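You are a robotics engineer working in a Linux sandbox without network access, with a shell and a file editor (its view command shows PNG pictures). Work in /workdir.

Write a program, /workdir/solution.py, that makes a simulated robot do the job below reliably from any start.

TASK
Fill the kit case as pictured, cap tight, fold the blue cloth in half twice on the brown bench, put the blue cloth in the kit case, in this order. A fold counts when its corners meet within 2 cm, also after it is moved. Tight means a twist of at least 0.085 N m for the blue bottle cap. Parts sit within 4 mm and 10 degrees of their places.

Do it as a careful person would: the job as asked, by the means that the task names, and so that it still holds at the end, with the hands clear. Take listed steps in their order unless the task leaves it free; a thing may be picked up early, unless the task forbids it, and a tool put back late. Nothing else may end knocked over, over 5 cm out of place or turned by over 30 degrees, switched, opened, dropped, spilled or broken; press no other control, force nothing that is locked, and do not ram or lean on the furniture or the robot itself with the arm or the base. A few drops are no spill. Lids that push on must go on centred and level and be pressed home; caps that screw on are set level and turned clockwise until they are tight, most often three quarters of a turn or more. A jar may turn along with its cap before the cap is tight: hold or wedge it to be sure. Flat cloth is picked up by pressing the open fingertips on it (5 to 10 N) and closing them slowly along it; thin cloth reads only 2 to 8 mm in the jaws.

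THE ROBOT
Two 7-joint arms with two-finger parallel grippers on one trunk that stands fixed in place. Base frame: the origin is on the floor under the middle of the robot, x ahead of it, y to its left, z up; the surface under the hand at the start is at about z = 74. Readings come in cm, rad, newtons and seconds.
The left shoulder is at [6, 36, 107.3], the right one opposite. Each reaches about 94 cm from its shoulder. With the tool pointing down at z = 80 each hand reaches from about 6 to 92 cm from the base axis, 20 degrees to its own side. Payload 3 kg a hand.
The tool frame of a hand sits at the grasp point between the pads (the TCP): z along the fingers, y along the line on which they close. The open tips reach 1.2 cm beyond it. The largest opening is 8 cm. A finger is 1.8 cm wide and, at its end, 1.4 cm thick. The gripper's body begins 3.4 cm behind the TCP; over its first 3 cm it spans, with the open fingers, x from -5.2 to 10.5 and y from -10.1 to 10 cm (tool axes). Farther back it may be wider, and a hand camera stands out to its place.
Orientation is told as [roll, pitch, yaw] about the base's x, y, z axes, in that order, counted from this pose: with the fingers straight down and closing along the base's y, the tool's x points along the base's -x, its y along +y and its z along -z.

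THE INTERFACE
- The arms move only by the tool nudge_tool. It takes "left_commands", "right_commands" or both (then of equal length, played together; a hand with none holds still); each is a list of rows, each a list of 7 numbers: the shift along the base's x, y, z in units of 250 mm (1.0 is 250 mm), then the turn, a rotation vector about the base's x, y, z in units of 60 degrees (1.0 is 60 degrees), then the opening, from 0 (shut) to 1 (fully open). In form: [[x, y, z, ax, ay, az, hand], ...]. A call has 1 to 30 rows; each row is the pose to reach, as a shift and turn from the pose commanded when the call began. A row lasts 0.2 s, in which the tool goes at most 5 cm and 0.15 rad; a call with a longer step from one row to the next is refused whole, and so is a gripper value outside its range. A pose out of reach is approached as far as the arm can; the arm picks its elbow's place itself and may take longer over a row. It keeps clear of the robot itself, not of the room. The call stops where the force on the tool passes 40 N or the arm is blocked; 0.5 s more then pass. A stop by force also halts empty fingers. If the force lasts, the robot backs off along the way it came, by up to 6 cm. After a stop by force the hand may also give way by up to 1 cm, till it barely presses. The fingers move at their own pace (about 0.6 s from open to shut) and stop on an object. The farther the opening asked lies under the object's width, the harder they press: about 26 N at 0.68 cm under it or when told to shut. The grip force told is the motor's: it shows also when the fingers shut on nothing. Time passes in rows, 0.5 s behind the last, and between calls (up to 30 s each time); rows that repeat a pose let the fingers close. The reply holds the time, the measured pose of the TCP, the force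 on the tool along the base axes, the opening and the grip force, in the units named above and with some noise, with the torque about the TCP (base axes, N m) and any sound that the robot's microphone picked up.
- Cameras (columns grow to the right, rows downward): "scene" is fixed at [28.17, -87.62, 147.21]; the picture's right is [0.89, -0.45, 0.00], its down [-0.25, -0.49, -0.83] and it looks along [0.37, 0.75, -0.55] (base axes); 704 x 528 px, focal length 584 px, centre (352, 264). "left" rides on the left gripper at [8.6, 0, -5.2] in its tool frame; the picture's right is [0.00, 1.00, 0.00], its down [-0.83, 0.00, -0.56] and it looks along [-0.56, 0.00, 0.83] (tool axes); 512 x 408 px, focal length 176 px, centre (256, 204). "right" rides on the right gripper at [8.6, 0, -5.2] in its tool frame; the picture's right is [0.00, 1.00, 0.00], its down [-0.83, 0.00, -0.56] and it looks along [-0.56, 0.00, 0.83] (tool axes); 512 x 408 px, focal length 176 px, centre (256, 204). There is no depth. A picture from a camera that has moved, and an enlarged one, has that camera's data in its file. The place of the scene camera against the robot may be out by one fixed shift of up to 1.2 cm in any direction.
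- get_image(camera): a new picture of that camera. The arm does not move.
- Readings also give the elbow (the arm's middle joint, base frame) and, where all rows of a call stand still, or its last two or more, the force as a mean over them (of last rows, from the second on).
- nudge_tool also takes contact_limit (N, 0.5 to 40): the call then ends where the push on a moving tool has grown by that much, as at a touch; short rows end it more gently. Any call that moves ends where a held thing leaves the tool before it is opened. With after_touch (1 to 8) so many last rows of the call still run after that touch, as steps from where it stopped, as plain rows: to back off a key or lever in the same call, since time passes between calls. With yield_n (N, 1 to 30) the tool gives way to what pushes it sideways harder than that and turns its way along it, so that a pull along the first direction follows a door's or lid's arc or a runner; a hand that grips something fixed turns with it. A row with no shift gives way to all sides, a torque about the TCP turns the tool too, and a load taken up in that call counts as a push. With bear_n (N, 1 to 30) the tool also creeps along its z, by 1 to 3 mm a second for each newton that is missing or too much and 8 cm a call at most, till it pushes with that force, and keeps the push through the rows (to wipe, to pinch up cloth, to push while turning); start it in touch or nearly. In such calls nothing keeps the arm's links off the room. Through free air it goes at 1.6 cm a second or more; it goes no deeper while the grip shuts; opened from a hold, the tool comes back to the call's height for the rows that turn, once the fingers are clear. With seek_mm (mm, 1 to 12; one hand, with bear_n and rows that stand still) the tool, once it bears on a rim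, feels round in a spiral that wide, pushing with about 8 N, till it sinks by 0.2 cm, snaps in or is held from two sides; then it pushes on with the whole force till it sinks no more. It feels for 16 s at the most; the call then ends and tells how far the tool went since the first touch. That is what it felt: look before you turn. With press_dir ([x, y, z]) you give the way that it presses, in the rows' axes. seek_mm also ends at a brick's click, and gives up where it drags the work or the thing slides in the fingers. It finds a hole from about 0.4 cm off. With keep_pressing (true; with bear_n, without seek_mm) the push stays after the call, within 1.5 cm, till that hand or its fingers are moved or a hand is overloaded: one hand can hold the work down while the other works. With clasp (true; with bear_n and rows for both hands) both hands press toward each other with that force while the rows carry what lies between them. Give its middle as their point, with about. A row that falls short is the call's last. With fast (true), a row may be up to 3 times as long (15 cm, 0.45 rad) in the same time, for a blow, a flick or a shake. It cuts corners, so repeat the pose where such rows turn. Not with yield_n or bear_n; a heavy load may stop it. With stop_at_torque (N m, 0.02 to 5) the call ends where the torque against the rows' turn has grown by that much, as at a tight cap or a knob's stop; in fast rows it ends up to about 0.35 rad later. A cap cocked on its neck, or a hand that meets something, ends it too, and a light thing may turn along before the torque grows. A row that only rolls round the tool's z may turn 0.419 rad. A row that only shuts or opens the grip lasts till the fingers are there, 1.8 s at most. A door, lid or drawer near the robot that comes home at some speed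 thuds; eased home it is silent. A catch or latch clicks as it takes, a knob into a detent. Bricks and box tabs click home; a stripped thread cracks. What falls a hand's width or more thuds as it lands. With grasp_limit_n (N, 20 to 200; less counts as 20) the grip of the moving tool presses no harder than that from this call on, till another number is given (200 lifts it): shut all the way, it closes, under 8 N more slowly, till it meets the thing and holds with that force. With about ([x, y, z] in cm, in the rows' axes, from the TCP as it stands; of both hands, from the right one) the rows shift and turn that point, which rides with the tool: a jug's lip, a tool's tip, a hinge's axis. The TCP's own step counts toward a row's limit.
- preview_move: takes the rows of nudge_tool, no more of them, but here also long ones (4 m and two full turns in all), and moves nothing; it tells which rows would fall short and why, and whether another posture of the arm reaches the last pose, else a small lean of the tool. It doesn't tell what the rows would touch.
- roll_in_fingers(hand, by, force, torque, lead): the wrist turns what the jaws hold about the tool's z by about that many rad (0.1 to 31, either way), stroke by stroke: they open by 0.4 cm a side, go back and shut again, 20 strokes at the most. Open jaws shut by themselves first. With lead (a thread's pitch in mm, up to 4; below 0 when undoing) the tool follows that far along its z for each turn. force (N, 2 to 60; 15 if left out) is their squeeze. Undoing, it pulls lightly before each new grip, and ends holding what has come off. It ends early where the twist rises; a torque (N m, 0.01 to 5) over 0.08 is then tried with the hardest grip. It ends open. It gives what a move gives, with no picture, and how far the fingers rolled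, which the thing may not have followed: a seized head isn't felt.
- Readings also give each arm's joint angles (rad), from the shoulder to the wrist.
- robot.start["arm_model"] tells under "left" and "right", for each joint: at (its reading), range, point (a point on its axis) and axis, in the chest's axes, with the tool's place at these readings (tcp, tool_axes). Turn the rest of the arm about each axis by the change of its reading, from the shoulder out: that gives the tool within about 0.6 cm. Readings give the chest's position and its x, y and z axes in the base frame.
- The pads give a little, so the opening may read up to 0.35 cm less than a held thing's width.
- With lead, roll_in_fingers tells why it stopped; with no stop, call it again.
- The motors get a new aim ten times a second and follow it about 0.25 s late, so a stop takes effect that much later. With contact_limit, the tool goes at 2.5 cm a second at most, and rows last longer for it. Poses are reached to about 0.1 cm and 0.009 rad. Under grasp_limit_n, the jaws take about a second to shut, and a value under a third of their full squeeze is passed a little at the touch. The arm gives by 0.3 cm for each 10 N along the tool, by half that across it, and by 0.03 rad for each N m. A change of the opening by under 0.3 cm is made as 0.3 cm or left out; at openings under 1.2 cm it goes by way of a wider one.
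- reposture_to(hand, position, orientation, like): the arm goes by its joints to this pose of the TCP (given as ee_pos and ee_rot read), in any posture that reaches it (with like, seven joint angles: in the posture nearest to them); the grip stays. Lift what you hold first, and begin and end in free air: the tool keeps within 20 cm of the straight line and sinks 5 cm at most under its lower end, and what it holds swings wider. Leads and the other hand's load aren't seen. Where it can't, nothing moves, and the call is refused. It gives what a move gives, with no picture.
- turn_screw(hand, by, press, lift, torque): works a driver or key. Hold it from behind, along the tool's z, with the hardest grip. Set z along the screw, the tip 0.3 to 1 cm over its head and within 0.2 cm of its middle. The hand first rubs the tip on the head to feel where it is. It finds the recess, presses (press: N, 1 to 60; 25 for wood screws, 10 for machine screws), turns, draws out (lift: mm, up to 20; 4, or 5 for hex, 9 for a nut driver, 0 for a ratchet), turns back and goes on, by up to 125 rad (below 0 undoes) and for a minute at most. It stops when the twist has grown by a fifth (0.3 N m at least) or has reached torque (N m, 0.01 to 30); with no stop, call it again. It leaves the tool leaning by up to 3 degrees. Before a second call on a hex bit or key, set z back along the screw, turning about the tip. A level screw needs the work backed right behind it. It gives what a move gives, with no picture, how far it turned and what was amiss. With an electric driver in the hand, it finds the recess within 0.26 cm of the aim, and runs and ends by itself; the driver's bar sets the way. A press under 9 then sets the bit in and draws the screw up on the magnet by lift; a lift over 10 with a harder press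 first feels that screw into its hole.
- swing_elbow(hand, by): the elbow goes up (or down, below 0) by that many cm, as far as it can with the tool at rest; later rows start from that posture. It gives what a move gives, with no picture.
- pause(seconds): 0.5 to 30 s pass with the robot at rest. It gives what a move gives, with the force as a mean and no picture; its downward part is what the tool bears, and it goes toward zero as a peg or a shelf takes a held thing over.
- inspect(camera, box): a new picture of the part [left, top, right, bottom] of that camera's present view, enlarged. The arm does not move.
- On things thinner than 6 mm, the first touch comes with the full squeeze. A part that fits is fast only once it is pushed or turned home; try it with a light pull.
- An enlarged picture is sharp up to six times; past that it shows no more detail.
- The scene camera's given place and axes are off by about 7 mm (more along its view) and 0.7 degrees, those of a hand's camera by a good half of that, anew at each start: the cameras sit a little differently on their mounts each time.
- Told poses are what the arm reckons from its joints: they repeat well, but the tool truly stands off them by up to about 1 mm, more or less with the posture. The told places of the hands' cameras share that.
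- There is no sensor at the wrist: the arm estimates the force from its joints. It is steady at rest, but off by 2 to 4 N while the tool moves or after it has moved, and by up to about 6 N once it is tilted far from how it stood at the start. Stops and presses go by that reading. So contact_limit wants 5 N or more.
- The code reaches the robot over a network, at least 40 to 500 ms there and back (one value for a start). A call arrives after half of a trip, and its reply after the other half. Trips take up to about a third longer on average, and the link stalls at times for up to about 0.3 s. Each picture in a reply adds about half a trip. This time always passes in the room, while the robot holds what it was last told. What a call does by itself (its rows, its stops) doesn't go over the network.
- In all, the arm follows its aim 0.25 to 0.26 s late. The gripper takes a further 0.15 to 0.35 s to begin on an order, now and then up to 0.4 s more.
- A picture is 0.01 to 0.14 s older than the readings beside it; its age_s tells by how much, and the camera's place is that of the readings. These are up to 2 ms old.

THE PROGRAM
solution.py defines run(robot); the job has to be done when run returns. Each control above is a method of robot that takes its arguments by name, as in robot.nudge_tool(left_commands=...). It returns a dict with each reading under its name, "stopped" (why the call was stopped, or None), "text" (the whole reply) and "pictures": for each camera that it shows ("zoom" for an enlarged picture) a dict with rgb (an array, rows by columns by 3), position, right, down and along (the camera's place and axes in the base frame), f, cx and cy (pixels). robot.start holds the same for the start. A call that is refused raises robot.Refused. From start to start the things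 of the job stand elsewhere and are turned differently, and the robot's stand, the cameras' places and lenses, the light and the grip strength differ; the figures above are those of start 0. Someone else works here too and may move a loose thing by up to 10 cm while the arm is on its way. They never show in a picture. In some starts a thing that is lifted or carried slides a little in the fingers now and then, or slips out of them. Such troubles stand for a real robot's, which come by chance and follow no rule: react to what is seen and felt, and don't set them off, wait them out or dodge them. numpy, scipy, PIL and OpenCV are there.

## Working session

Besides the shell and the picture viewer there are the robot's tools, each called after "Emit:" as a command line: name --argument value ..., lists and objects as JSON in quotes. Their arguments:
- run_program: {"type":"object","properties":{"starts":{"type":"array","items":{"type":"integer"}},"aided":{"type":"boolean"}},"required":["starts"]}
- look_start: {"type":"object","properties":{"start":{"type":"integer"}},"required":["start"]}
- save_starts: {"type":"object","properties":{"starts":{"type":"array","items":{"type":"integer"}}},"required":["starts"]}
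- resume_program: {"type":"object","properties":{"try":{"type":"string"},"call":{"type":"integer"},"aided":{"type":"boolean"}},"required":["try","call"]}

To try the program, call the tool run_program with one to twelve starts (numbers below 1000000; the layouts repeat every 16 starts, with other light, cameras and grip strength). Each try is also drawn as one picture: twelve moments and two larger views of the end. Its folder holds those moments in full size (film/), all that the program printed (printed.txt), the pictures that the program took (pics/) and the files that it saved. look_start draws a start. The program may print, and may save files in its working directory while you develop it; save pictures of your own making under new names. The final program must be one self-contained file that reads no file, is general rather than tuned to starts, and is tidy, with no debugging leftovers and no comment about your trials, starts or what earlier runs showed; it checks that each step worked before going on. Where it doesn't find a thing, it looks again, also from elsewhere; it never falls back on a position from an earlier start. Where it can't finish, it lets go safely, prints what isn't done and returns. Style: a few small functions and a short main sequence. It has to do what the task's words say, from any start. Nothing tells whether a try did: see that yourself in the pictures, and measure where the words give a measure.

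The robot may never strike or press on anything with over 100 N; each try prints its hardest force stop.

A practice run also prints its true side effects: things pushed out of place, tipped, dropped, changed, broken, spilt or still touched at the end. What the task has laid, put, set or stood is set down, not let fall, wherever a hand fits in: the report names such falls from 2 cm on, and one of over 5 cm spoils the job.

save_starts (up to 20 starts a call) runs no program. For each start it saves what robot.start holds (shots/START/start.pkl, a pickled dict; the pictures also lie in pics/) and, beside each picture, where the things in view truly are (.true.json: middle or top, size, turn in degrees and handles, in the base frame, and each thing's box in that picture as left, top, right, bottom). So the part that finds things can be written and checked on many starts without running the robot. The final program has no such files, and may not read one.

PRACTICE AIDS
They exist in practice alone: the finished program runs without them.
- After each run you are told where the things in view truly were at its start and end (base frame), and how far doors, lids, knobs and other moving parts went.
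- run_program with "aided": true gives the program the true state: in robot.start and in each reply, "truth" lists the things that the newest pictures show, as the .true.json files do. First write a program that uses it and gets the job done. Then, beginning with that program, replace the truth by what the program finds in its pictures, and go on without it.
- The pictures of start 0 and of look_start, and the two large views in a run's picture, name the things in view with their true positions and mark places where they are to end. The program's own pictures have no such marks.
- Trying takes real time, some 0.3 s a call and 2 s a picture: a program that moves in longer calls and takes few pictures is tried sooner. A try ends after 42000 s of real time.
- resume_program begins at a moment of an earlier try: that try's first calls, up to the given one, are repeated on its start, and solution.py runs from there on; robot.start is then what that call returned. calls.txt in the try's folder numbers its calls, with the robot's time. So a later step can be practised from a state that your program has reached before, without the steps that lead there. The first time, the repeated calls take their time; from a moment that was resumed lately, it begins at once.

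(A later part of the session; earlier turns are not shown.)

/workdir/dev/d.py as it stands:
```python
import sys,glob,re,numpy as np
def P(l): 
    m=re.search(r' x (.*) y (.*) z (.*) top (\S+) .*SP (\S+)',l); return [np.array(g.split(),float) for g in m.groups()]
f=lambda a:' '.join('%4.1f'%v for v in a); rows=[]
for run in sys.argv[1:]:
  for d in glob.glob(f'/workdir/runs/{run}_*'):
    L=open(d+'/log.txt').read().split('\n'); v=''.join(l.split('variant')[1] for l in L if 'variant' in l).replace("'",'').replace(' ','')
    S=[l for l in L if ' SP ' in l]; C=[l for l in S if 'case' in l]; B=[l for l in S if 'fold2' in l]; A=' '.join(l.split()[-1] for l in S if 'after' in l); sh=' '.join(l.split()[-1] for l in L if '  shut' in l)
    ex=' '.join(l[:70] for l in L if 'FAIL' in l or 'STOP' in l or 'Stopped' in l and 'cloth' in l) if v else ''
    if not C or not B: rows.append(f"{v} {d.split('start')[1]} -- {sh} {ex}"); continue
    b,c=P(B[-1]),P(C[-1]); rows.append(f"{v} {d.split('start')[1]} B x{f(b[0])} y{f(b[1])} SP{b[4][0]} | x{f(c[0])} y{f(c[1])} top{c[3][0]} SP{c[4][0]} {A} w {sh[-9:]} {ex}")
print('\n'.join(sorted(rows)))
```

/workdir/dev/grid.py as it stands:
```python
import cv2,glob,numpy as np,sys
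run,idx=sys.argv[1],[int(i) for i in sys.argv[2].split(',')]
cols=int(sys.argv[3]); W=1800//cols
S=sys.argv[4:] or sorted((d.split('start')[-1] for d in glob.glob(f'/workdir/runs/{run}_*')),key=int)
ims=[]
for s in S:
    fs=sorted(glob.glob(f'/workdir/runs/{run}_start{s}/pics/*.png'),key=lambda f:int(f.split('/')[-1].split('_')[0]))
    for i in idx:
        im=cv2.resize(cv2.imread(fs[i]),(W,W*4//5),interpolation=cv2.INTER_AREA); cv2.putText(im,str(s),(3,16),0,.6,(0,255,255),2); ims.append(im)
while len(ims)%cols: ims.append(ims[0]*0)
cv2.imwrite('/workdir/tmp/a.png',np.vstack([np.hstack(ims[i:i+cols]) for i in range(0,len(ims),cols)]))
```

Emit:
run_program --starts '[0,3,4,7,10,12,17,19,21,28,30,31]' --aided true

```text
start 0: the program ran to its end; ended at 253 s after 108 calls; force stops 0; side effects: none; picture: runs/082_start0/film.png
truly, at the start (base frame, cm): silver dip bottle middle [71.6, 45.4, 77.6], turned 162.0 degrees; red polish pot middle [42.6, 40.7, 76.1], turned 57.0 degrees; round brush middle [70.7, 36.8, 79.2], turned 89.0 degrees; blue bottle cap middle [42.3, 31.1, 74.8], turned 29.0 degrees; white pot lid middle [52.6, 33.1, 74.5], turned 79.0 degrees; blue cloth middle [51.8, 6.5, 74.0], its own corners [[35.5, 21.6, 74.1], [36.8, -8.7, 74.1], [67.1, -8.0, 74.1], [65.9, 22.2, 74.1]], 100% lying open; brown bench top [64.0, 8.0, 74.0], turned -90.0 degrees; kit case top [46.0, -22.0, 74.4], turned -90.0 degrees; brush block middle [70.7, 36.8, 75.2], turned -91.0 degrees; kit case middle [49.0, -22.0, 75.5], turned -90.0 degrees
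truly, at the end (base frame, cm): silver dip bottle middle [71.6, 45.4, 77.6], turned 162.0 degrees; red polish pot middle [42.6, 40.7, 76.1], turned 57.0 degrees; round brush middle [70.7, 36.8, 79.2], turned 89.0 degrees; blue bottle cap middle [42.3, 31.1, 74.8], turned 29.0 degrees; white pot lid middle [52.6, 33.1, 74.5], turned 79.0 degrees; blue cloth middle [45.9, -21.5, 75.2], its own corners [[37.9, -15.8, 75.0], [38.0, -15.9, 75.2], [37.5, -17.4, 75.3], [38.1, -16.1, 74.5]], 23% lying open; brown bench top [64.0, 8.0, 74.0], turned -90.0 degrees; kit case top [46.0, -22.0, 74.4], turned -90.0 degrees; kit case middle [49.0, -22.0, 75.5], turned -90.0 degrees; care kit leaflet middle [84.4, -3.9, 87.3], turned -85.0 degrees; brush block middle [70.7, 36.8, 75.2], turned -91.0 degrees

start 3: the program ran to its end; ended at 270 s after 122 calls; force stops 0; side effects: none; picture: runs/082_start3/film.png
truly, at the start (base frame, cm): silver dip bottle middle [39.7, 26.0, 77.6], turned 147.0 degrees; red polish pot middle [69.7, 16.2, 76.2], turned 85.0 degrees; round brush middle [51.9, 34.2, 79.2], turned 119.0 degrees; blue bottle cap middle [64.9, 40.7, 74.8], turned 70.0 degrees; white pot lid middle [40.7, 39.1, 74.5], turned 68.0 degrees; blue cloth middle [57.2, 5.3, 74.0], its own corners [[40.7, 20.2, 74.1], [42.4, -10.1, 74.1], [72.7, -9.0, 74.1], [71.1, 21.2, 74.1]], 100% lying open; brown bench top [64.0, 3.0, 74.0], turned -90.0 degrees; kit case top [46.0, -27.0, 74.4], turned -90.0 degrees; brush block middle [51.9, 34.2, 75.2], turned -61.0 degrees; kit case middle [49.0, -27.0, 75.5], turned -90.0 degrees
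truly, at the end (base frame, cm): silver dip bottle middle [39.7, 26.1, 77.6], turned 147.0 degrees; red polish pot middle [62.6, 14.8, 76.1], turned 83.0 degrees; round brush middle [51.9, 34.2, 79.2], turned 119.0 degrees; blue bottle cap middle [64.9, 40.7, 74.8], turned 70.0 degrees; white pot lid middle [40.7, 39.1, 74.5], turned 68.0 degrees; blue cloth middle [45.4, -27.1, 75.1], its own corners [[37.6, -21.0, 74.7], [38.2, -21.0, 75.2], [37.4, -22.3, 75.2], [37.4, -21.0, 74.6]], 25% lying open; brown bench top [64.0, 3.0, 74.0], turned -90.0 degrees; kit case top [46.0, -27.0, 74.4], turned -90.0 degrees; kit case middle [49.0, -27.0, 75.5], turned -90.0 degrees; brush block middle [51.9, 34.2, 75.2], turned -61.0 degrees; care kit leaflet middle [83.7, -9.0, 87.3], turned -94.0 degrees

start 4: the program ran to its end; ended at 245 s after 111 calls; force stops 0; side effects: none; picture: runs/082_start4/film.png
truly, at the start (base frame, cm): silver dip bottle middle [42.5, 38.1, 77.6], turned -62.0 degrees; red polish pot middle [51.6, 26.2, 76.1], turned -141.0 degrees; round brush middle [58.8, 34.0, 79.2], turned 97.0 degrees; blue bottle cap middle [57.8, 27.0, 74.8], turned -94.0 degrees; white pot lid middle [41.2, 30.8, 74.5], turned 141.0 degrees; blue cloth middle [49.1, 2.2, 74.0], its own corners [[33.4, 17.9, 74.1], [33.5, -12.3, 74.1], [63.8, -12.9, 74.1], [63.8, 17.4, 74.1]], 100% lying open; brown bench top [64.0, 3.0, 74.0], turned -90.0 degrees; kit case top [46.0, -27.0, 74.4], turned -90.0 degrees; brush block middle [58.8, 34.0, 75.2], turned -83.0 degrees; kit case middle [49.0, -27.0, 75.5], turned -90.0 degrees; care kit leaflet middle [85.4, 14.3, 87.3], turned -95.0 degrees
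truly, at the end (base frame, cm): silver dip bottle middle [42.5, 38.1, 77.6], turned -62.0 degrees; red polish pot middle [51.6, 26.2, 76.1], turned -141.0 degrees; round brush middle [58.8, 34.0, 79.2], turned 97.0 degrees; blue bottle cap middle [57.8, 27.0, 74.8], turned -94.0 degrees; white pot lid middle [41.2, 30.8, 74.5], turned 141.0 degrees; blue cloth middle [46.2, -26.6, 75.1], its own corners [[39.3, -19.7, 74.5], [39.4, -19.4, 74.9], [38.7, -20.2, 75.1], [38.8, -19.9, 74.5]], 25% lying open; brown bench top [64.0, 3.0, 74.0], turned -90.0 degrees; kit case top [46.0, -27.0, 74.4], turned -90.0 degrees; kit case middle [49.0, -27.0, 75.5], turned -90.0 degrees; brush block middle [58.8, 34.0, 75.2], turned -83.0 degrees

start 7: the program ran to its end; ended at 339 s after 155 calls; force stops 0; side effects: none; picture: runs/082_start7/film.png
truly, at the start (base frame, cm): silver dip bottle middle [37.9, 48.3, 77.6], turned 138.0 degrees; red polish pot middle [33.7, 35.4, 76.1], turned 39.0 degrees; round brush middle [59.0, 23.6, 79.2], turned 81.0 degrees; blue bottle cap middle [48.4, 21.5, 74.8], turned -63.0 degrees; white pot lid middle [31.5, 24.7, 74.5], turned -101.0 degrees; blue cloth middle [36.0, 3.5, 74.0], its own corners [[19.8, 18.6, 74.1], [20.9, -11.6, 74.1], [51.3, -11.0, 74.1], [50.1, 19.2, 74.1]], 100% lying open; brown bench top [54.0, 3.0, 74.0], turned -90.0 degrees; kit case top [36.0, -27.0, 74.4], turned -90.0 degrees; care kit leaflet middle [76.8, -5.4, 87.3], turned -91.0 degrees; brush block middle [59.0, 23.6, 75.2], turned -99.0 degrees; kit case middle [39.0, -27.0, 75.5], turned -90.0 degrees
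truly, at the end (base frame, cm): silver dip bottle middle [37.9, 48.3, 77.6], turned 138.0 degrees; red polish pot middle [33.7, 35.4, 76.1], turned 39.0 degrees; round brush middle [59.0, 23.6, 79.2], turned 81.0 degrees; blue bottle cap middle [48.4, 21.5, 74.8], turned -63.0 degrees; white pot lid middle [31.4, 25.1, 74.5], turned -97.0 degrees; blue cloth middle [35.6, -27.4, 75.4], its own corners [[28.7, -20.8, 74.5], [27.3, -21.5, 74.5], [26.2, -24.9, 74.5], [29.5, -22.4, 74.5]], 25% lying open; brown bench top [54.0, 3.0, 74.0], turned -90.0 degrees; kit case top [36.0, -27.0, 74.4], turned -90.0 degrees; kit case middle [39.0, -27.0, 75.5], turned -90.0 degrees; care kit leaflet middle [76.8, -5.4, 87.3], turned -91.0 degrees

start 10: the program ran to its end; ended at 292 s after 113 calls; force stops 0; side effects: none; picture: runs/082_start10/film.png
truly, at the start (base frame, cm): silver dip bottle middle [39.0, 36.8, 77.6], turned -144.0 degrees; red polish pot middle [48.9, 32.5, 76.1], turned -74.0 degrees; round brush middle [51.5, 39.3, 79.2], turned 96.0 degrees; blue bottle cap middle [42.9, 53.5, 74.8], turned 52.0 degrees; white pot lid middle [35.7, 28.7, 74.5], turned -115.0 degrees; blue cloth middle [53.0, 6.7, 74.0], its own corners [[36.9, 22.0, 74.1], [37.7, -8.2, 74.1], [68.1, -8.0, 74.1], [67.3, 22.2, 74.1]], 100% lying open; brown bench top [64.0, 8.0, 74.0], turned -90.0 degrees; kit case top [46.0, -22.0, 74.4], turned -90.0 degrees; brush block middle [51.5, 39.3, 75.2], turned -84.0 degrees; kit case middle [49.0, -22.0, 75.5], turned -90.0 degrees
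truly, at the end (base frame, cm): silver dip bottle middle [39.0, 36.8, 77.6], turned -144.0 degrees; red polish pot middle [48.9, 32.5, 76.1], turned -74.0 degrees; round brush middle [51.5, 39.3, 79.2], turned 96.0 degrees; blue bottle cap middle [42.9, 53.5, 74.8], turned 52.0 degrees; white pot lid middle [35.7, 28.7, 74.5], turned -115.0 degrees; blue cloth middle [46.2, -21.9, 75.1], its own corners [[38.8, -15.0, 74.6], [39.2, -14.9, 75.2], [38.9, -15.3, 75.2], [39.2, -15.1, 74.5]], 24% lying open; brown bench top [64.0, 8.0, 74.0], turned -90.0 degrees; kit case top [46.0, -22.0, 74.4], turned -90.0 degrees; kit case middle [49.0, -22.0, 75.5], turned -90.0 degrees; brush block middle [51.5, 39.3, 75.2], turned -84.0 degrees

start 12: the program ran to its end; ended at 265 s after 108 calls; force stops 0; side effects: none; picture: runs/082_start12/film.png
truly, at the start (base frame, cm): silver dip bottle middle [64.6, 27.9, 77.6], turned -18.0 degrees; red polish pot middle [48.7, 21.5, 76.1], turned 161.0 degrees; round brush middle [70.7, 20.5, 79.2], turned 67.0 degrees; blue bottle cap middle [58.5, 32.6, 74.8], turned -101.0 degrees; white pot lid middle [44.9, 28.4, 74.5], turned -148.0 degrees; blue cloth middle [49.7, -7.0, 74.0], its own corners [[31.3, 5.4, 74.1], [37.2, -24.3, 74.1], [67.1, -18.9, 74.1], [61.2, 10.8, 74.1]], 100% lying open; brown bench top [64.0, -7.0, 74.0], turned -90.0 degrees; kit case top [46.0, -37.0, 74.4], turned -90.0 degrees; brush block middle [70.7, 20.5, 75.2], turned -113.0 degrees; care kit leaflet middle [84.4, -12.3, 87.3], turned -87.0 degrees; kit case middle [49.0, -37.0, 75.5], turned -90.0 degrees
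truly, at the end (base frame, cm): silver dip bottle middle [64.6, 27.9, 77.6], turned -18.0 degrees; red polish pot middle [48.7, 21.5, 76.1], turned 161.0 degrees; round brush middle [70.7, 20.5, 79.2], turned 67.0 degrees; blue bottle cap middle [58.5, 32.6, 74.8], turned -101.0 degrees; white pot lid middle [44.9, 28.4, 74.5], turned -148.0 degrees; blue cloth middle [45.5, -34.5, 75.1], its own corners [[38.4, -27.3, 74.6], [38.7, -27.4, 75.3], [37.4, -30.5, 74.9], [37.8, -27.3, 74.5]], 25% lying open; brown bench top [64.0, -7.0, 74.0], turned -90.0 degrees; kit case top [46.0, -37.0, 74.4], turned -90.0 degrees; kit case middle [49.0, -37.0, 75.5], turned -90.0 degrees; care kit leaflet middle [84.4, -12.3, 87.3], turned -87.0 degrees

start 17: the program ran to its end; ended at 250 s after 122 calls; force stops 0; side effects: none; picture: runs/082_start17/film.png
truly, at the start (base frame, cm): silver dip bottle middle [55.4, 30.1, 77.6], turned 78.0 degrees; red polish pot middle [65.5, 22.0, 76.1], turned 85.0 degrees; round brush middle [71.9, 18.4, 79.2], turned 70.0 degrees; blue bottle cap middle [52.2, 22.5, 74.8], turned 43.0 degrees; white pot lid middle [76.3, 31.2, 74.5], turned -166.0 degrees; blue cloth middle [60.6, -1.2, 74.0], its own corners [[44.3, 13.9, 74.1], [45.5, -16.3, 74.1], [75.9, -15.7, 74.1], [74.7, 14.5, 74.1]], 100% lying open; brown bench top [79.0, -2.0, 74.0], turned -90.0 degrees; kit case top [61.0, -32.0, 74.4], turned -90.0 degrees; kit case middle [64.0, -32.0, 75.5], turned -90.0 degrees; brush block middle [71.9, 18.4, 75.2], turned -110.0 degrees; care kit leaflet middle [99.2, -2.7, 87.3], turned -89.0 degrees
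truly, at the end (base frame, cm): silver dip bottle middle [55.4, 30.1, 77.6], turned 78.0 degrees; red polish pot middle [65.5, 22.0, 76.1], turned 85.0 degrees; round brush middle [71.9, 18.4, 79.2], turned 70.0 degrees; blue bottle cap middle [52.2, 22.5, 74.8], turned 43.0 degrees; white pot lid middle [76.3, 31.2, 74.5], turned -166.0 degrees; blue cloth middle [60.6, -31.4, 74.8], its own corners [[52.1, -25.0, 74.5], [52.4, -25.1, 75.3], [52.8, -26.0, 75.2], [53.8, -25.0, 74.5]], 26% lying open; brown bench top [79.0, -2.0, 74.0], turned -90.0 degrees; kit case top [61.0, -32.0, 74.4], turned -90.0 degrees; kit case middle [64.0, -32.0, 75.5], turned -90.0 degrees

start 19: the program ran to its end; ended at 289 s after 121 calls; force stops 0; side effects: none; picture: runs/082_start19/film.png
truly, at the start (base frame, cm): silver dip bottle middle [39.7, 26.0, 77.6], turned 147.0 degrees; red polish pot middle [69.7, 16.3, 76.2], turned 85.0 degrees; round brush middle [51.9, 34.3, 79.2], turned 119.0 degrees; blue bottle cap middle [64.9, 40.7, 74.8], turned 70.0 degrees; white pot lid middle [40.7, 39.2, 74.5], turned 68.0 degrees; blue cloth middle [57.2, 5.3, 74.0], its own corners [[40.7, 20.2, 74.1], [42.4, -10.0, 74.1], [72.7, -9.0, 74.1], [71.1, 21.2, 74.1]], 100% lying open; brown bench top [64.0, 3.0, 74.0], turned -90.0 degrees; kit case top [46.0, -27.0, 74.4], turned -90.0 degrees; kit case middle [49.0, -27.0, 75.5], turned -90.0 degrees; brush block middle [51.9, 34.3, 75.2], turned -61.0 degrees; care kit leaflet middle [83.7, -9.0, 87.3], turned -94.0 degrees
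truly, at the end (base frame, cm): silver dip bottle middle [39.7, 26.1, 77.6], turned 147.0 degrees; red polish pot middle [63.1, 14.7, 76.1], turned 84.0 degrees; round brush middle [51.9, 34.3, 79.2], turned 119.0 degrees; blue bottle cap middle [64.9, 40.7, 74.8], turned 70.0 degrees; white pot lid middle [40.7, 39.2, 74.5], turned 68.0 degrees; blue cloth middle [45.6, -25.8, 75.1], its own corners [[38.2, -19.3, 74.6], [39.1, -18.8, 75.0], [37.8, -19.8, 74.9], [38.0, -19.2, 74.5]], 25% lying open; brown bench top [64.0, 3.0, 74.0], turned -90.0 degrees; kit case top [46.0, -27.0, 74.4], turned -90.0 degrees; kit case middle [49.0, -27.0, 75.5], turned -90.0 degrees; brush block middle [51.9, 34.3, 75.2], turned -61.0 degrees; care kit leaflet middle [83.7, -9.0, 87.3], turned -94.0 degrees

start 21: the program ran to its end; ended at 227 s after 108 calls; force stops 1, the hardest at 51 N; side effects: none; picture: runs/082_start21/film.png
truly, at the start (base frame, cm): silver dip bottle middle [51.9, 21.6, 77.6], turned 180.0 degrees; red polish pot middle [71.7, 29.1, 76.1], turned -112.0 degrees; round brush middle [54.9, 28.2, 79.2], turned 83.0 degrees; blue bottle cap middle [68.2, 20.0, 74.8], turned -161.0 degrees; white pot lid middle [49.5, 36.3, 74.5], turned -71.0 degrees; blue cloth middle [60.0, -1.9, 74.0], its own corners [[43.7, 13.2, 74.1], [45.0, -17.1, 74.1], [75.3, -16.3, 74.1], [74.1, 13.9, 74.1]], 100% lying open; brown bench top [69.0, -2.0, 74.0], turned -90.0 degrees; kit case top [51.0, -32.0, 74.4], turned -90.0 degrees; brush block middle [54.9, 28.2, 75.2], turned -97.0 degrees; kit case middle [54.0, -32.0, 75.5], turned -90.0 degrees; care kit leaflet middle [88.3, 3.5, 87.3], turned -96.0 degrees
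truly, at the end (base frame, cm): silver dip bottle middle [51.8, 21.6, 77.6], turned 179.0 degrees; red polish pot middle [71.7, 29.1, 76.1], turned -112.0 degrees; round brush middle [54.9, 28.2, 79.2], turned 83.0 degrees; blue bottle cap middle [68.2, 20.0, 74.8], turned -161.0 degrees; white pot lid middle [49.5, 36.3, 74.5], turned -71.0 degrees; blue cloth middle [50.8, -32.8, 75.1], its own corners [[43.2, -27.0, 74.6], [43.1, -27.1, 75.1], [42.9, -28.0, 75.3], [43.2, -27.0, 74.5]], 23% lying open; brown bench top [69.0, -2.0, 74.0], turned -90.0 degrees; kit case top [51.0, -32.0, 74.4], turned -90.0 degrees; kit case middle [54.0, -32.0, 75.5], turned -90.0 degrees; brush block middle [54.9, 28.2, 75.2], turned -97.0 degrees

start 28: the program ran to its end; ended at 242 s after 110 calls; force stops 0; side effects: none; picture: runs/082_start28/film.png
truly, at the start (base frame, cm): silver dip bottle middle [64.6, 27.8, 77.6], turned -18.0 degrees; red polish pot middle [48.7, 21.5, 76.1], turned 161.0 degrees; round brush middle [70.7, 20.5, 79.2], turned 67.0 degrees; blue bottle cap middle [58.5, 32.6, 74.8], turned -101.0 degrees; white pot lid middle [44.9, 28.4, 74.5], turned -148.0 degrees; blue cloth middle [49.7, -7.0, 74.0], its own corners [[31.3, 5.4, 74.1], [37.2, -24.3, 74.1], [67.1, -18.9, 74.1], [61.2, 10.8, 74.1]], 100% lying open; brown bench top [64.0, -7.0, 74.0], turned -90.0 degrees; kit case top [46.0, -37.0, 74.4], turned -90.0 degrees; care kit leaflet middle [84.4, -12.4, 87.3], turned -87.0 degrees; kit case middle [49.0, -37.0, 75.5], turned -90.0 degrees; brush block middle [70.7, 20.5, 75.2], turned -113.0 degrees
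truly, at the end (base frame, cm): silver dip bottle middle [64.6, 27.8, 77.6], turned -18.0 degrees; red polish pot middle [48.7, 21.5, 76.1], turned 161.0 degrees; round brush middle [70.7, 20.5, 79.2], turned 67.0 degrees; blue bottle cap middle [58.5, 32.6, 74.8], turned -101.0 degrees; white pot lid middle [44.9, 28.4, 74.5], turned -148.0 degrees; blue cloth middle [45.5, -36.6, 74.9], its own corners [[38.0, -30.3, 74.6], [38.3, -28.8, 75.3], [38.4, -29.9, 75.2], [38.4, -30.5, 74.5]], 27% lying open; brown bench top [64.0, -7.0, 74.0], turned -90.0 degrees; kit case top [46.0, -37.0, 74.4], turned -90.0 degrees; kit case middle [49.0, -37.0, 75.5], turned -90.0 degrees; care kit leaflet middle [84.4, -12.4, 87.3], turned -87.0 degrees

start 30: the program ran to its end; ended at 230 s after 109 calls; force stops 0; side effects: none; picture: runs/082_start30/film.png
truly, at the start (base frame, cm): silver dip bottle middle [62.7, 29.0, 77.6], turned -15.0 degrees; red polish pot middle [58.5, 36.8, 76.1], turned 177.0 degrees; round brush middle [51.0, 27.1, 79.2], turned 98.0 degrees; blue bottle cap middle [31.4, 29.9, 74.8], turned -59.0 degrees; white pot lid middle [40.1, 24.7, 74.5], turned -43.0 degrees; blue cloth middle [43.3, 0.8, 74.0], its own corners [[28.4, 17.2, 74.1], [27.0, -13.0, 74.1], [57.3, -15.0, 74.1], [58.7, 15.3, 74.1]], 100% lying open; brown bench top [54.0, -2.0, 74.0], turned -90.0 degrees; kit case top [36.0, -32.0, 74.4], turned -90.0 degrees; brush block middle [51.0, 27.1, 75.2], turned -82.0 degrees; care kit leaflet middle [70.1, -4.0, 87.3], turned -90.0 degrees; kit case middle [39.0, -32.0, 75.5], turned -90.0 degrees
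truly, at the end (base frame, cm): silver dip bottle middle [62.7, 29.0, 77.6], turned -15.0 degrees; red polish pot middle [58.5, 36.8, 76.1], turned 177.0 degrees; round brush middle [51.0, 27.1, 79.2], turned 98.0 degrees; blue bottle cap middle [31.4, 29.9, 74.8], turned -59.0 degrees; white pot lid middle [40.1, 24.7, 74.5], turned -43.0 degrees; blue cloth middle [35.8, -31.5, 75.5], its own corners [[28.1, -25.8, 74.6], [28.7, -25.6, 75.0], [28.1, -26.8, 75.1], [27.9, -25.9, 74.5]], 22% lying open; brown bench top [54.0, -2.0, 74.0], turned -90.0 degrees; kit case top [36.0, -32.0, 74.4], turned -90.0 degrees; kit case middle [39.0, -32.0, 75.5], turned -90.0 degrees; care kit leaflet middle [70.1, -4.0, 87.3], turned -90.0 degrees; brush block middle [51.0, 27.1, 75.2], turned -82.0 degrees

start 31: the program ran to its end; ended at 195 s after 107 calls; force stops 0; side effects: none; picture: runs/082_start31/film.png
truly, at the start (base frame, cm): silver dip bottle middle [58.3, 35.1, 77.6], turned 6.0 degrees; red polish pot middle [40.8, 33.1, 76.1], turned 111.0 degrees; round brush middle [58.0, 19.9, 79.2], turned 88.0 degrees; blue bottle cap middle [33.4, 16.9, 74.8], turned -130.0 degrees; white pot lid middle [25.6, 20.6, 74.5], turned 136.0 degrees; blue cloth middle [41.8, -2.0, 74.0], its own corners [[24.9, 12.4, 74.1], [27.4, -17.7, 74.1], [57.7, -15.8, 74.1], [55.2, 14.3, 74.1]], 100% lying open; brown bench top [54.0, -2.0, 74.0], turned -90.0 degrees; kit case top [36.0, -32.0, 74.4], turned -90.0 degrees; care kit leaflet middle [73.2, -14.8, 87.3], turned -95.0 degrees; brush block middle [58.0, 19.9, 75.2], turned -92.0 degrees; kit case middle [39.0, -32.0, 75.5], turned -90.0 degrees
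truly, at the end (base frame, cm): silver dip bottle middle [58.3, 35.1, 77.6], turned 6.0 degrees; red polish pot middle [40.8, 33.1, 76.1], turned 111.0 degrees; round brush middle [58.0, 19.9, 79.2], turned 88.0 degrees; blue bottle cap middle [33.4, 16.9, 74.8], turned -130.0 degrees; white pot lid middle [25.6, 20.6, 74.5], turned 136.0 degrees; blue cloth middle [36.8, 4.3, 74.6], its own corners [[31.3, 13.6, 74.1], [32.2, 13.2, 76.4], [27.6, -3.9, 74.1], [30.5, 13.4, 74.1]], 32% lying open; brown bench top [54.0, -2.0, 74.0], turned -90.0 degrees; kit case top [36.0, -32.0, 74.4], turned -90.0 degrees; brush block middle [58.0, 19.9, 75.2], turned -92.0 degrees; care kit leaflet middle [73.2, -14.8, 87.3], turned -95.0 degrees; kit case middle [39.0, -32.0, 75.5], turned -90.0 degrees
```

```bash
cd /workdir && python3 dev/d.py 082; python3 dev/grid.py 082 -3 6
```

```text
{s3:4.5} 17 B x-1.0 -1.1 -0.2 y 0.3  0.9  0.6 SP1.8 | x-1.7 -1.4 -0.9 y-0.1 -0.2 -1.4 top4.0 SP1.8 1.7 1.7 w 5 0.5 0.5 
{s3:4.5} 19 B x 0.6  0.8  0.0 y 0.0  0.0 -0.8 SP1.4 | x 0.3  1.1  0.1 y-0.1  0.0 -1.4 top4.5 SP1.7 1.6 1.6 w 0.44 0.64 
{s3:4.5} 21 B x 0.2  0.0 -0.1 y 0.2  0.4  0.1 SP0.8 | x 0.3  0.1 -0.1 y-0.1 -0.2 -1.4 top4.6 SP1.6 1.4 1.3 w 0.32 0.44 158 STOP #79 stopped in row 13 (left hand): the force on the tool pass
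{s3:4.5} 28 B x-0.5 -0.3  0.0 y 0.4  1.5  0.9 SP1.7 | x-0.3 -0.1 -0.1 y 0.0  1.4 -0.2 top4.1 SP1.7 1.9 1.9 w 0.31 0.59 
{s3:4.5} 30 B x 0.3  0.9  0.3 y 0.2  1.2  0.3 SP1.6 | x 0.2  0.8  0.2 y 0.1  0.3 -1.0 top5.1 SP1.4 1.4 1.3 w 0.83 0.42 
{s3:4.5} 31 -- 0.0 0.19 0.23 1.06 195 FAILED the cloth does not lie as it should
{s3:5.5} 0 B x 0.3  1.0  0.2 y 0.6  0.8  0.0 SP1.3 | x-0.2  0.5  0.4 y-0.1  0.0 -1.0 top5.2 SP1.4 1.7 1.7 w 0.38 0.48 
{s3:5.5} 10 B x 0.2 -0.1  0.1 y 0.5  0.7  0.2 SP1.0 | x-0.3  0.1 -0.1 y 0.0  0.1 -1.1 top4.6 SP1.4 0.9 0.8 w 0.34 0.35 
{s3:5.5} 12 B x 0.5 -0.2  0.0 y 0.4  1.6  1.3 SP1.6 | x 0.6  0.9 -0.4 y 0.0 -0.2 -3.2 top4.8 SP3.4 3.4 3.4 w 0.34 0.29 
{s3:5.5} 3 B x 0.6  0.9  0.3 y 0.5  0.5  0.1 SP1.5 | x 0.3  0.9  0.4 y-0.1 -0.1 -1.2 top4.6 SP1.4 1.5 1.5 w 0.31 0.53 
{s3:5.5} 4 B x 0.8  0.2  0.0 y 0.6  0.5  0.2 SP1.0 | x 0.5  0.6  0.2 y 0.2  0.3 -0.9 top4.7 SP1.3 1.0 1.1 w  0.3 0.37 
{s3:5.5} 7 B x 0.2 -0.7 -1.2 y 0.9  0.6  0.0 SP2.5 | x-0.8 -2.1 -3.3 y 1.6  0.8 -2.5 top4.6 SP4.8 4.8 4.8 w 0.26 0.42 
```

View /workdir/tmp/a.png

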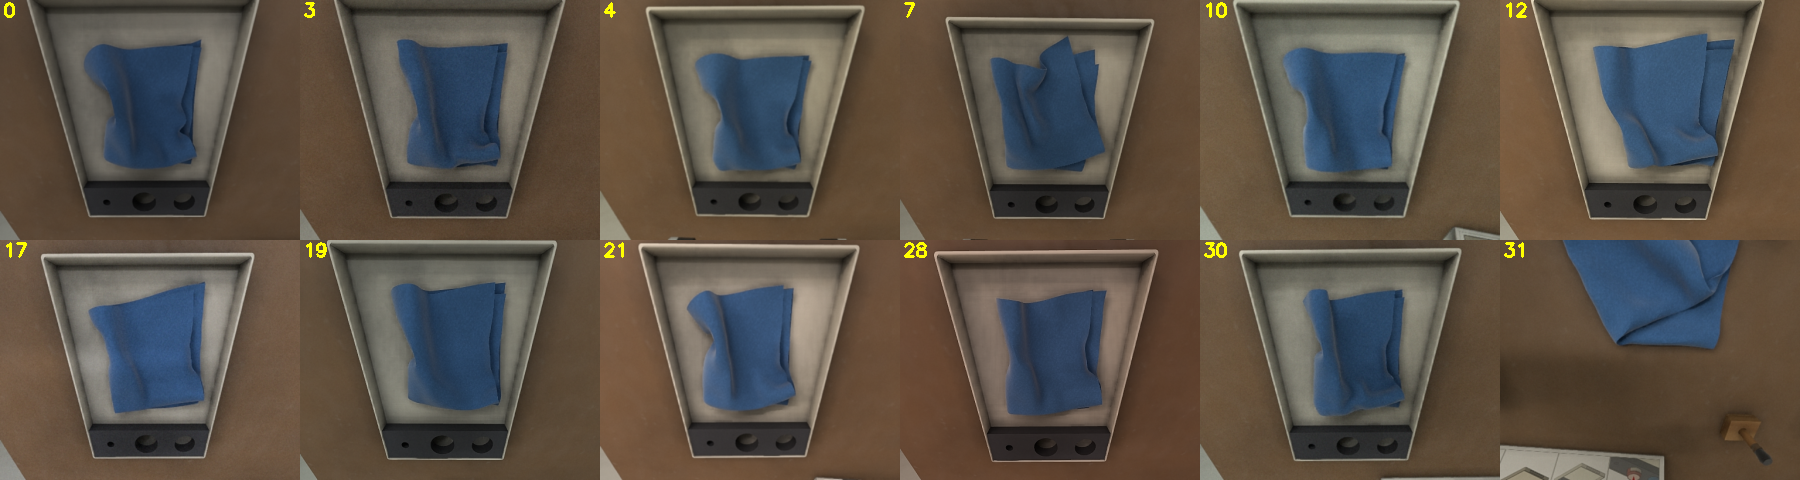

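```bash
cd /workdir; wc src/*.py; cat src/a_head.py src/z_main.py
```

```text
  107   542  3853 src/a_head.py
  220  1583 12039 src/b_see.py
  143   861  7402 src/c_rig.py
  449  2961 22732 src/d_kit.py
  212  1629 11173 src/e_cloth.py
   29   100   953 src/z_main.py
 1160  7676 58152 total
"""Fill the care kit case, fold the blue cloth twice and lay it in the case.

Lengths are in cm and angles in degrees, in the base frame, unless a name says otherwise.
"""
from collections import namedtuple
from contextlib import suppress
from itertools import product

import cv2
import numpy as np
from scipy.optimize import least_squares
from scipy.spatial.distance import cdist
from scipy.spatial.transform import Rotation

X, Y, Z = np.eye(3)
SIDE = {"left": 1, "right": -1}
BENCH, FLOOR, RIM = 74.0, 74.4, 77.0  # heights of the bench top and of the case's floor and rim
TIP = 1.2                             # fingertips beyond the tool point
HOVER = 89.0                          # tool height for close looks and for travel


class Failed(Exception):
    """A step could not be done."""


class Slipped(Failed):
    """A step went wrong in a way that a new attempt can mend."""


# ---------------------------------------------------------------- geometry

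def unit(v):
    return v / np.linalg.norm(v)


def at(p, z):
    return np.array([p[0], p[1], z], float)


def gap(p, q):
    return np.hypot(p[0] - q[0], p[1] - q[1])


def way(angle):
    return np.array([np.cos(np.radians(angle)), np.sin(np.radians(angle)), 0.0])


def bearing(v):
    return np.degrees(np.arctan2(v[1], v[0]))


def spin(axis, angle):
    return Rotation.from_rotvec(np.radians(angle) * axis)


def facing(yaw):
    """Fingers straight down, the camera looking along way(yaw), the jaws closing across it."""
    return spin(Z, yaw) * spin(Y, 180)


def pitch(direction, angle):
    """The turn that tips what is upright toward this direction."""
    return spin(np.cross(Z, direction), angle)


def shoulder(hand):
    return np.array([6.0, 36.0 * SIDE[hand], 0.0])


def azimuth(hand, p):
    return bearing(p - shoulder(hand))


def within_reach(hand, p):
    """The nearest point that is neither too near the shoulder nor too far from it."""
    away = at(p, 0) - shoulder(hand)
    return at(shoulder(hand) + unit(away) * np.clip(np.linalg.norm(away), 30, 82), p[2])


def lathe(*rings):
    """Points on a round body, given as (height, radius) pairs."""
    return np.array([z * Z + r * way(a) for z, r in rings for a in range(0, 360, 10)])


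def block(dx, dy, low, high):
    return np.array([(x, y, z) for x in (-dx, dx) for y in (-dy, dy) for z in (low, high)])


# grip: height of the tool point over the foot; shape: the piece of the thing that has the colour.
Thing = namedtuple("Thing", "width height grip colour shape")
THINGS = {
    "bottle": Thing(3.4, 7.2, 4.4, "white", lathe((4.65, 1.78), (5.05, 1.75), (7.25, 0.92))),
    "cap": Thing(2.45, 1.6, 1.45, "navy", lathe((0.0, 1.21), (1.55, 1.26))),
    "pot": Thing(3.9, 4.3, 4.05, "red", lathe((0.1, 1.99), (3.7, 2.0), (4.3, 1.8))),
    "lid": Thing(4.0, 1.0, 1.4, "white", lathe((0.15, 2.06), (1.02, 2.07))),
    "brush": Thing(1.25, 9.4, 6.5, "black", lathe((7.05, 0.59), (8.7, 0.74), (9.25, 0.58))),
    "foam": Thing(6.0, 2.8, None, "slate", block(2.95, 10.28, 0.4, 2.8)),
}
# Colours along the axis, as (colour, heights), that tell which way a fallen part points.
TAILS = {"bottle": (("white", (0.4, 0.8)), ("blue", (1.8, 2.5, 3.2, 3.9))),
         "brush": (("orange", (0.6, 1.5, 2.5, 3.5, 4.5, 5.2)),)}
# Half circles that show from the side: (height, radius, 0 for the near half or 180 for the far one, colour within).
EDGES = {"bottle": ((0.1, 1.7, 0, "white"), (1.77, 1.72, 0, "blue"), (4.55, 1.72, 0, "white")),
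         "cap": ((0.03, 1.22, 0, "navy"), (1.62, 1.22, 180, "navy")),
         "pot": ((0.05, 1.95, 0, "red"), (3.55, 1.95, 0, "red"), (4.37, 1.7, 0, "red"), (4.33, 1.75, 180, "red")),
         "lid": ((0.0, 2.0, 0, "white"), (1.03, 2.0, 180, "white")),
         "brush": ((0.0, 0.5, 0, "orange"), (6.0, 0.57, 0, "black"), (7.2, 0.6, 0, "black"), (9.4, 0.55, 180, "black"))}


def attempt(step, bench, *arguments):
    """Do a step with the cloth; after a slip, look again and start it over."""
    for _ in range(4):
        try:
            return step(bench, *arguments)
        except Slipped as trouble:
            print(f"Trying again: {trouble}.")
            bench.rig.withdraw()
    raise Failed("the cloth keeps slipping away")


def run(robot):
    rig = Rig(robot)
    undone = ["filling the case", "the first fold", "the second fold", "putting the cloth in the case"]
    try:
        bench = look_around(rig)
        fill_case(bench)
        undone.pop(0)
        middle = attempt(fold_toward_robot, bench)
        undone.pop(0)
        middle = attempt(fold_leftward, bench, middle)
        undone.pop(0)
        attempt(stow, bench, middle)
        print("The job is done.")
    except (Failed, robot.Refused) as reason:
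        print(f"Stopped, as {reason}. Not done: {', '.join(undone)}.")
    rig.withdraw()
```

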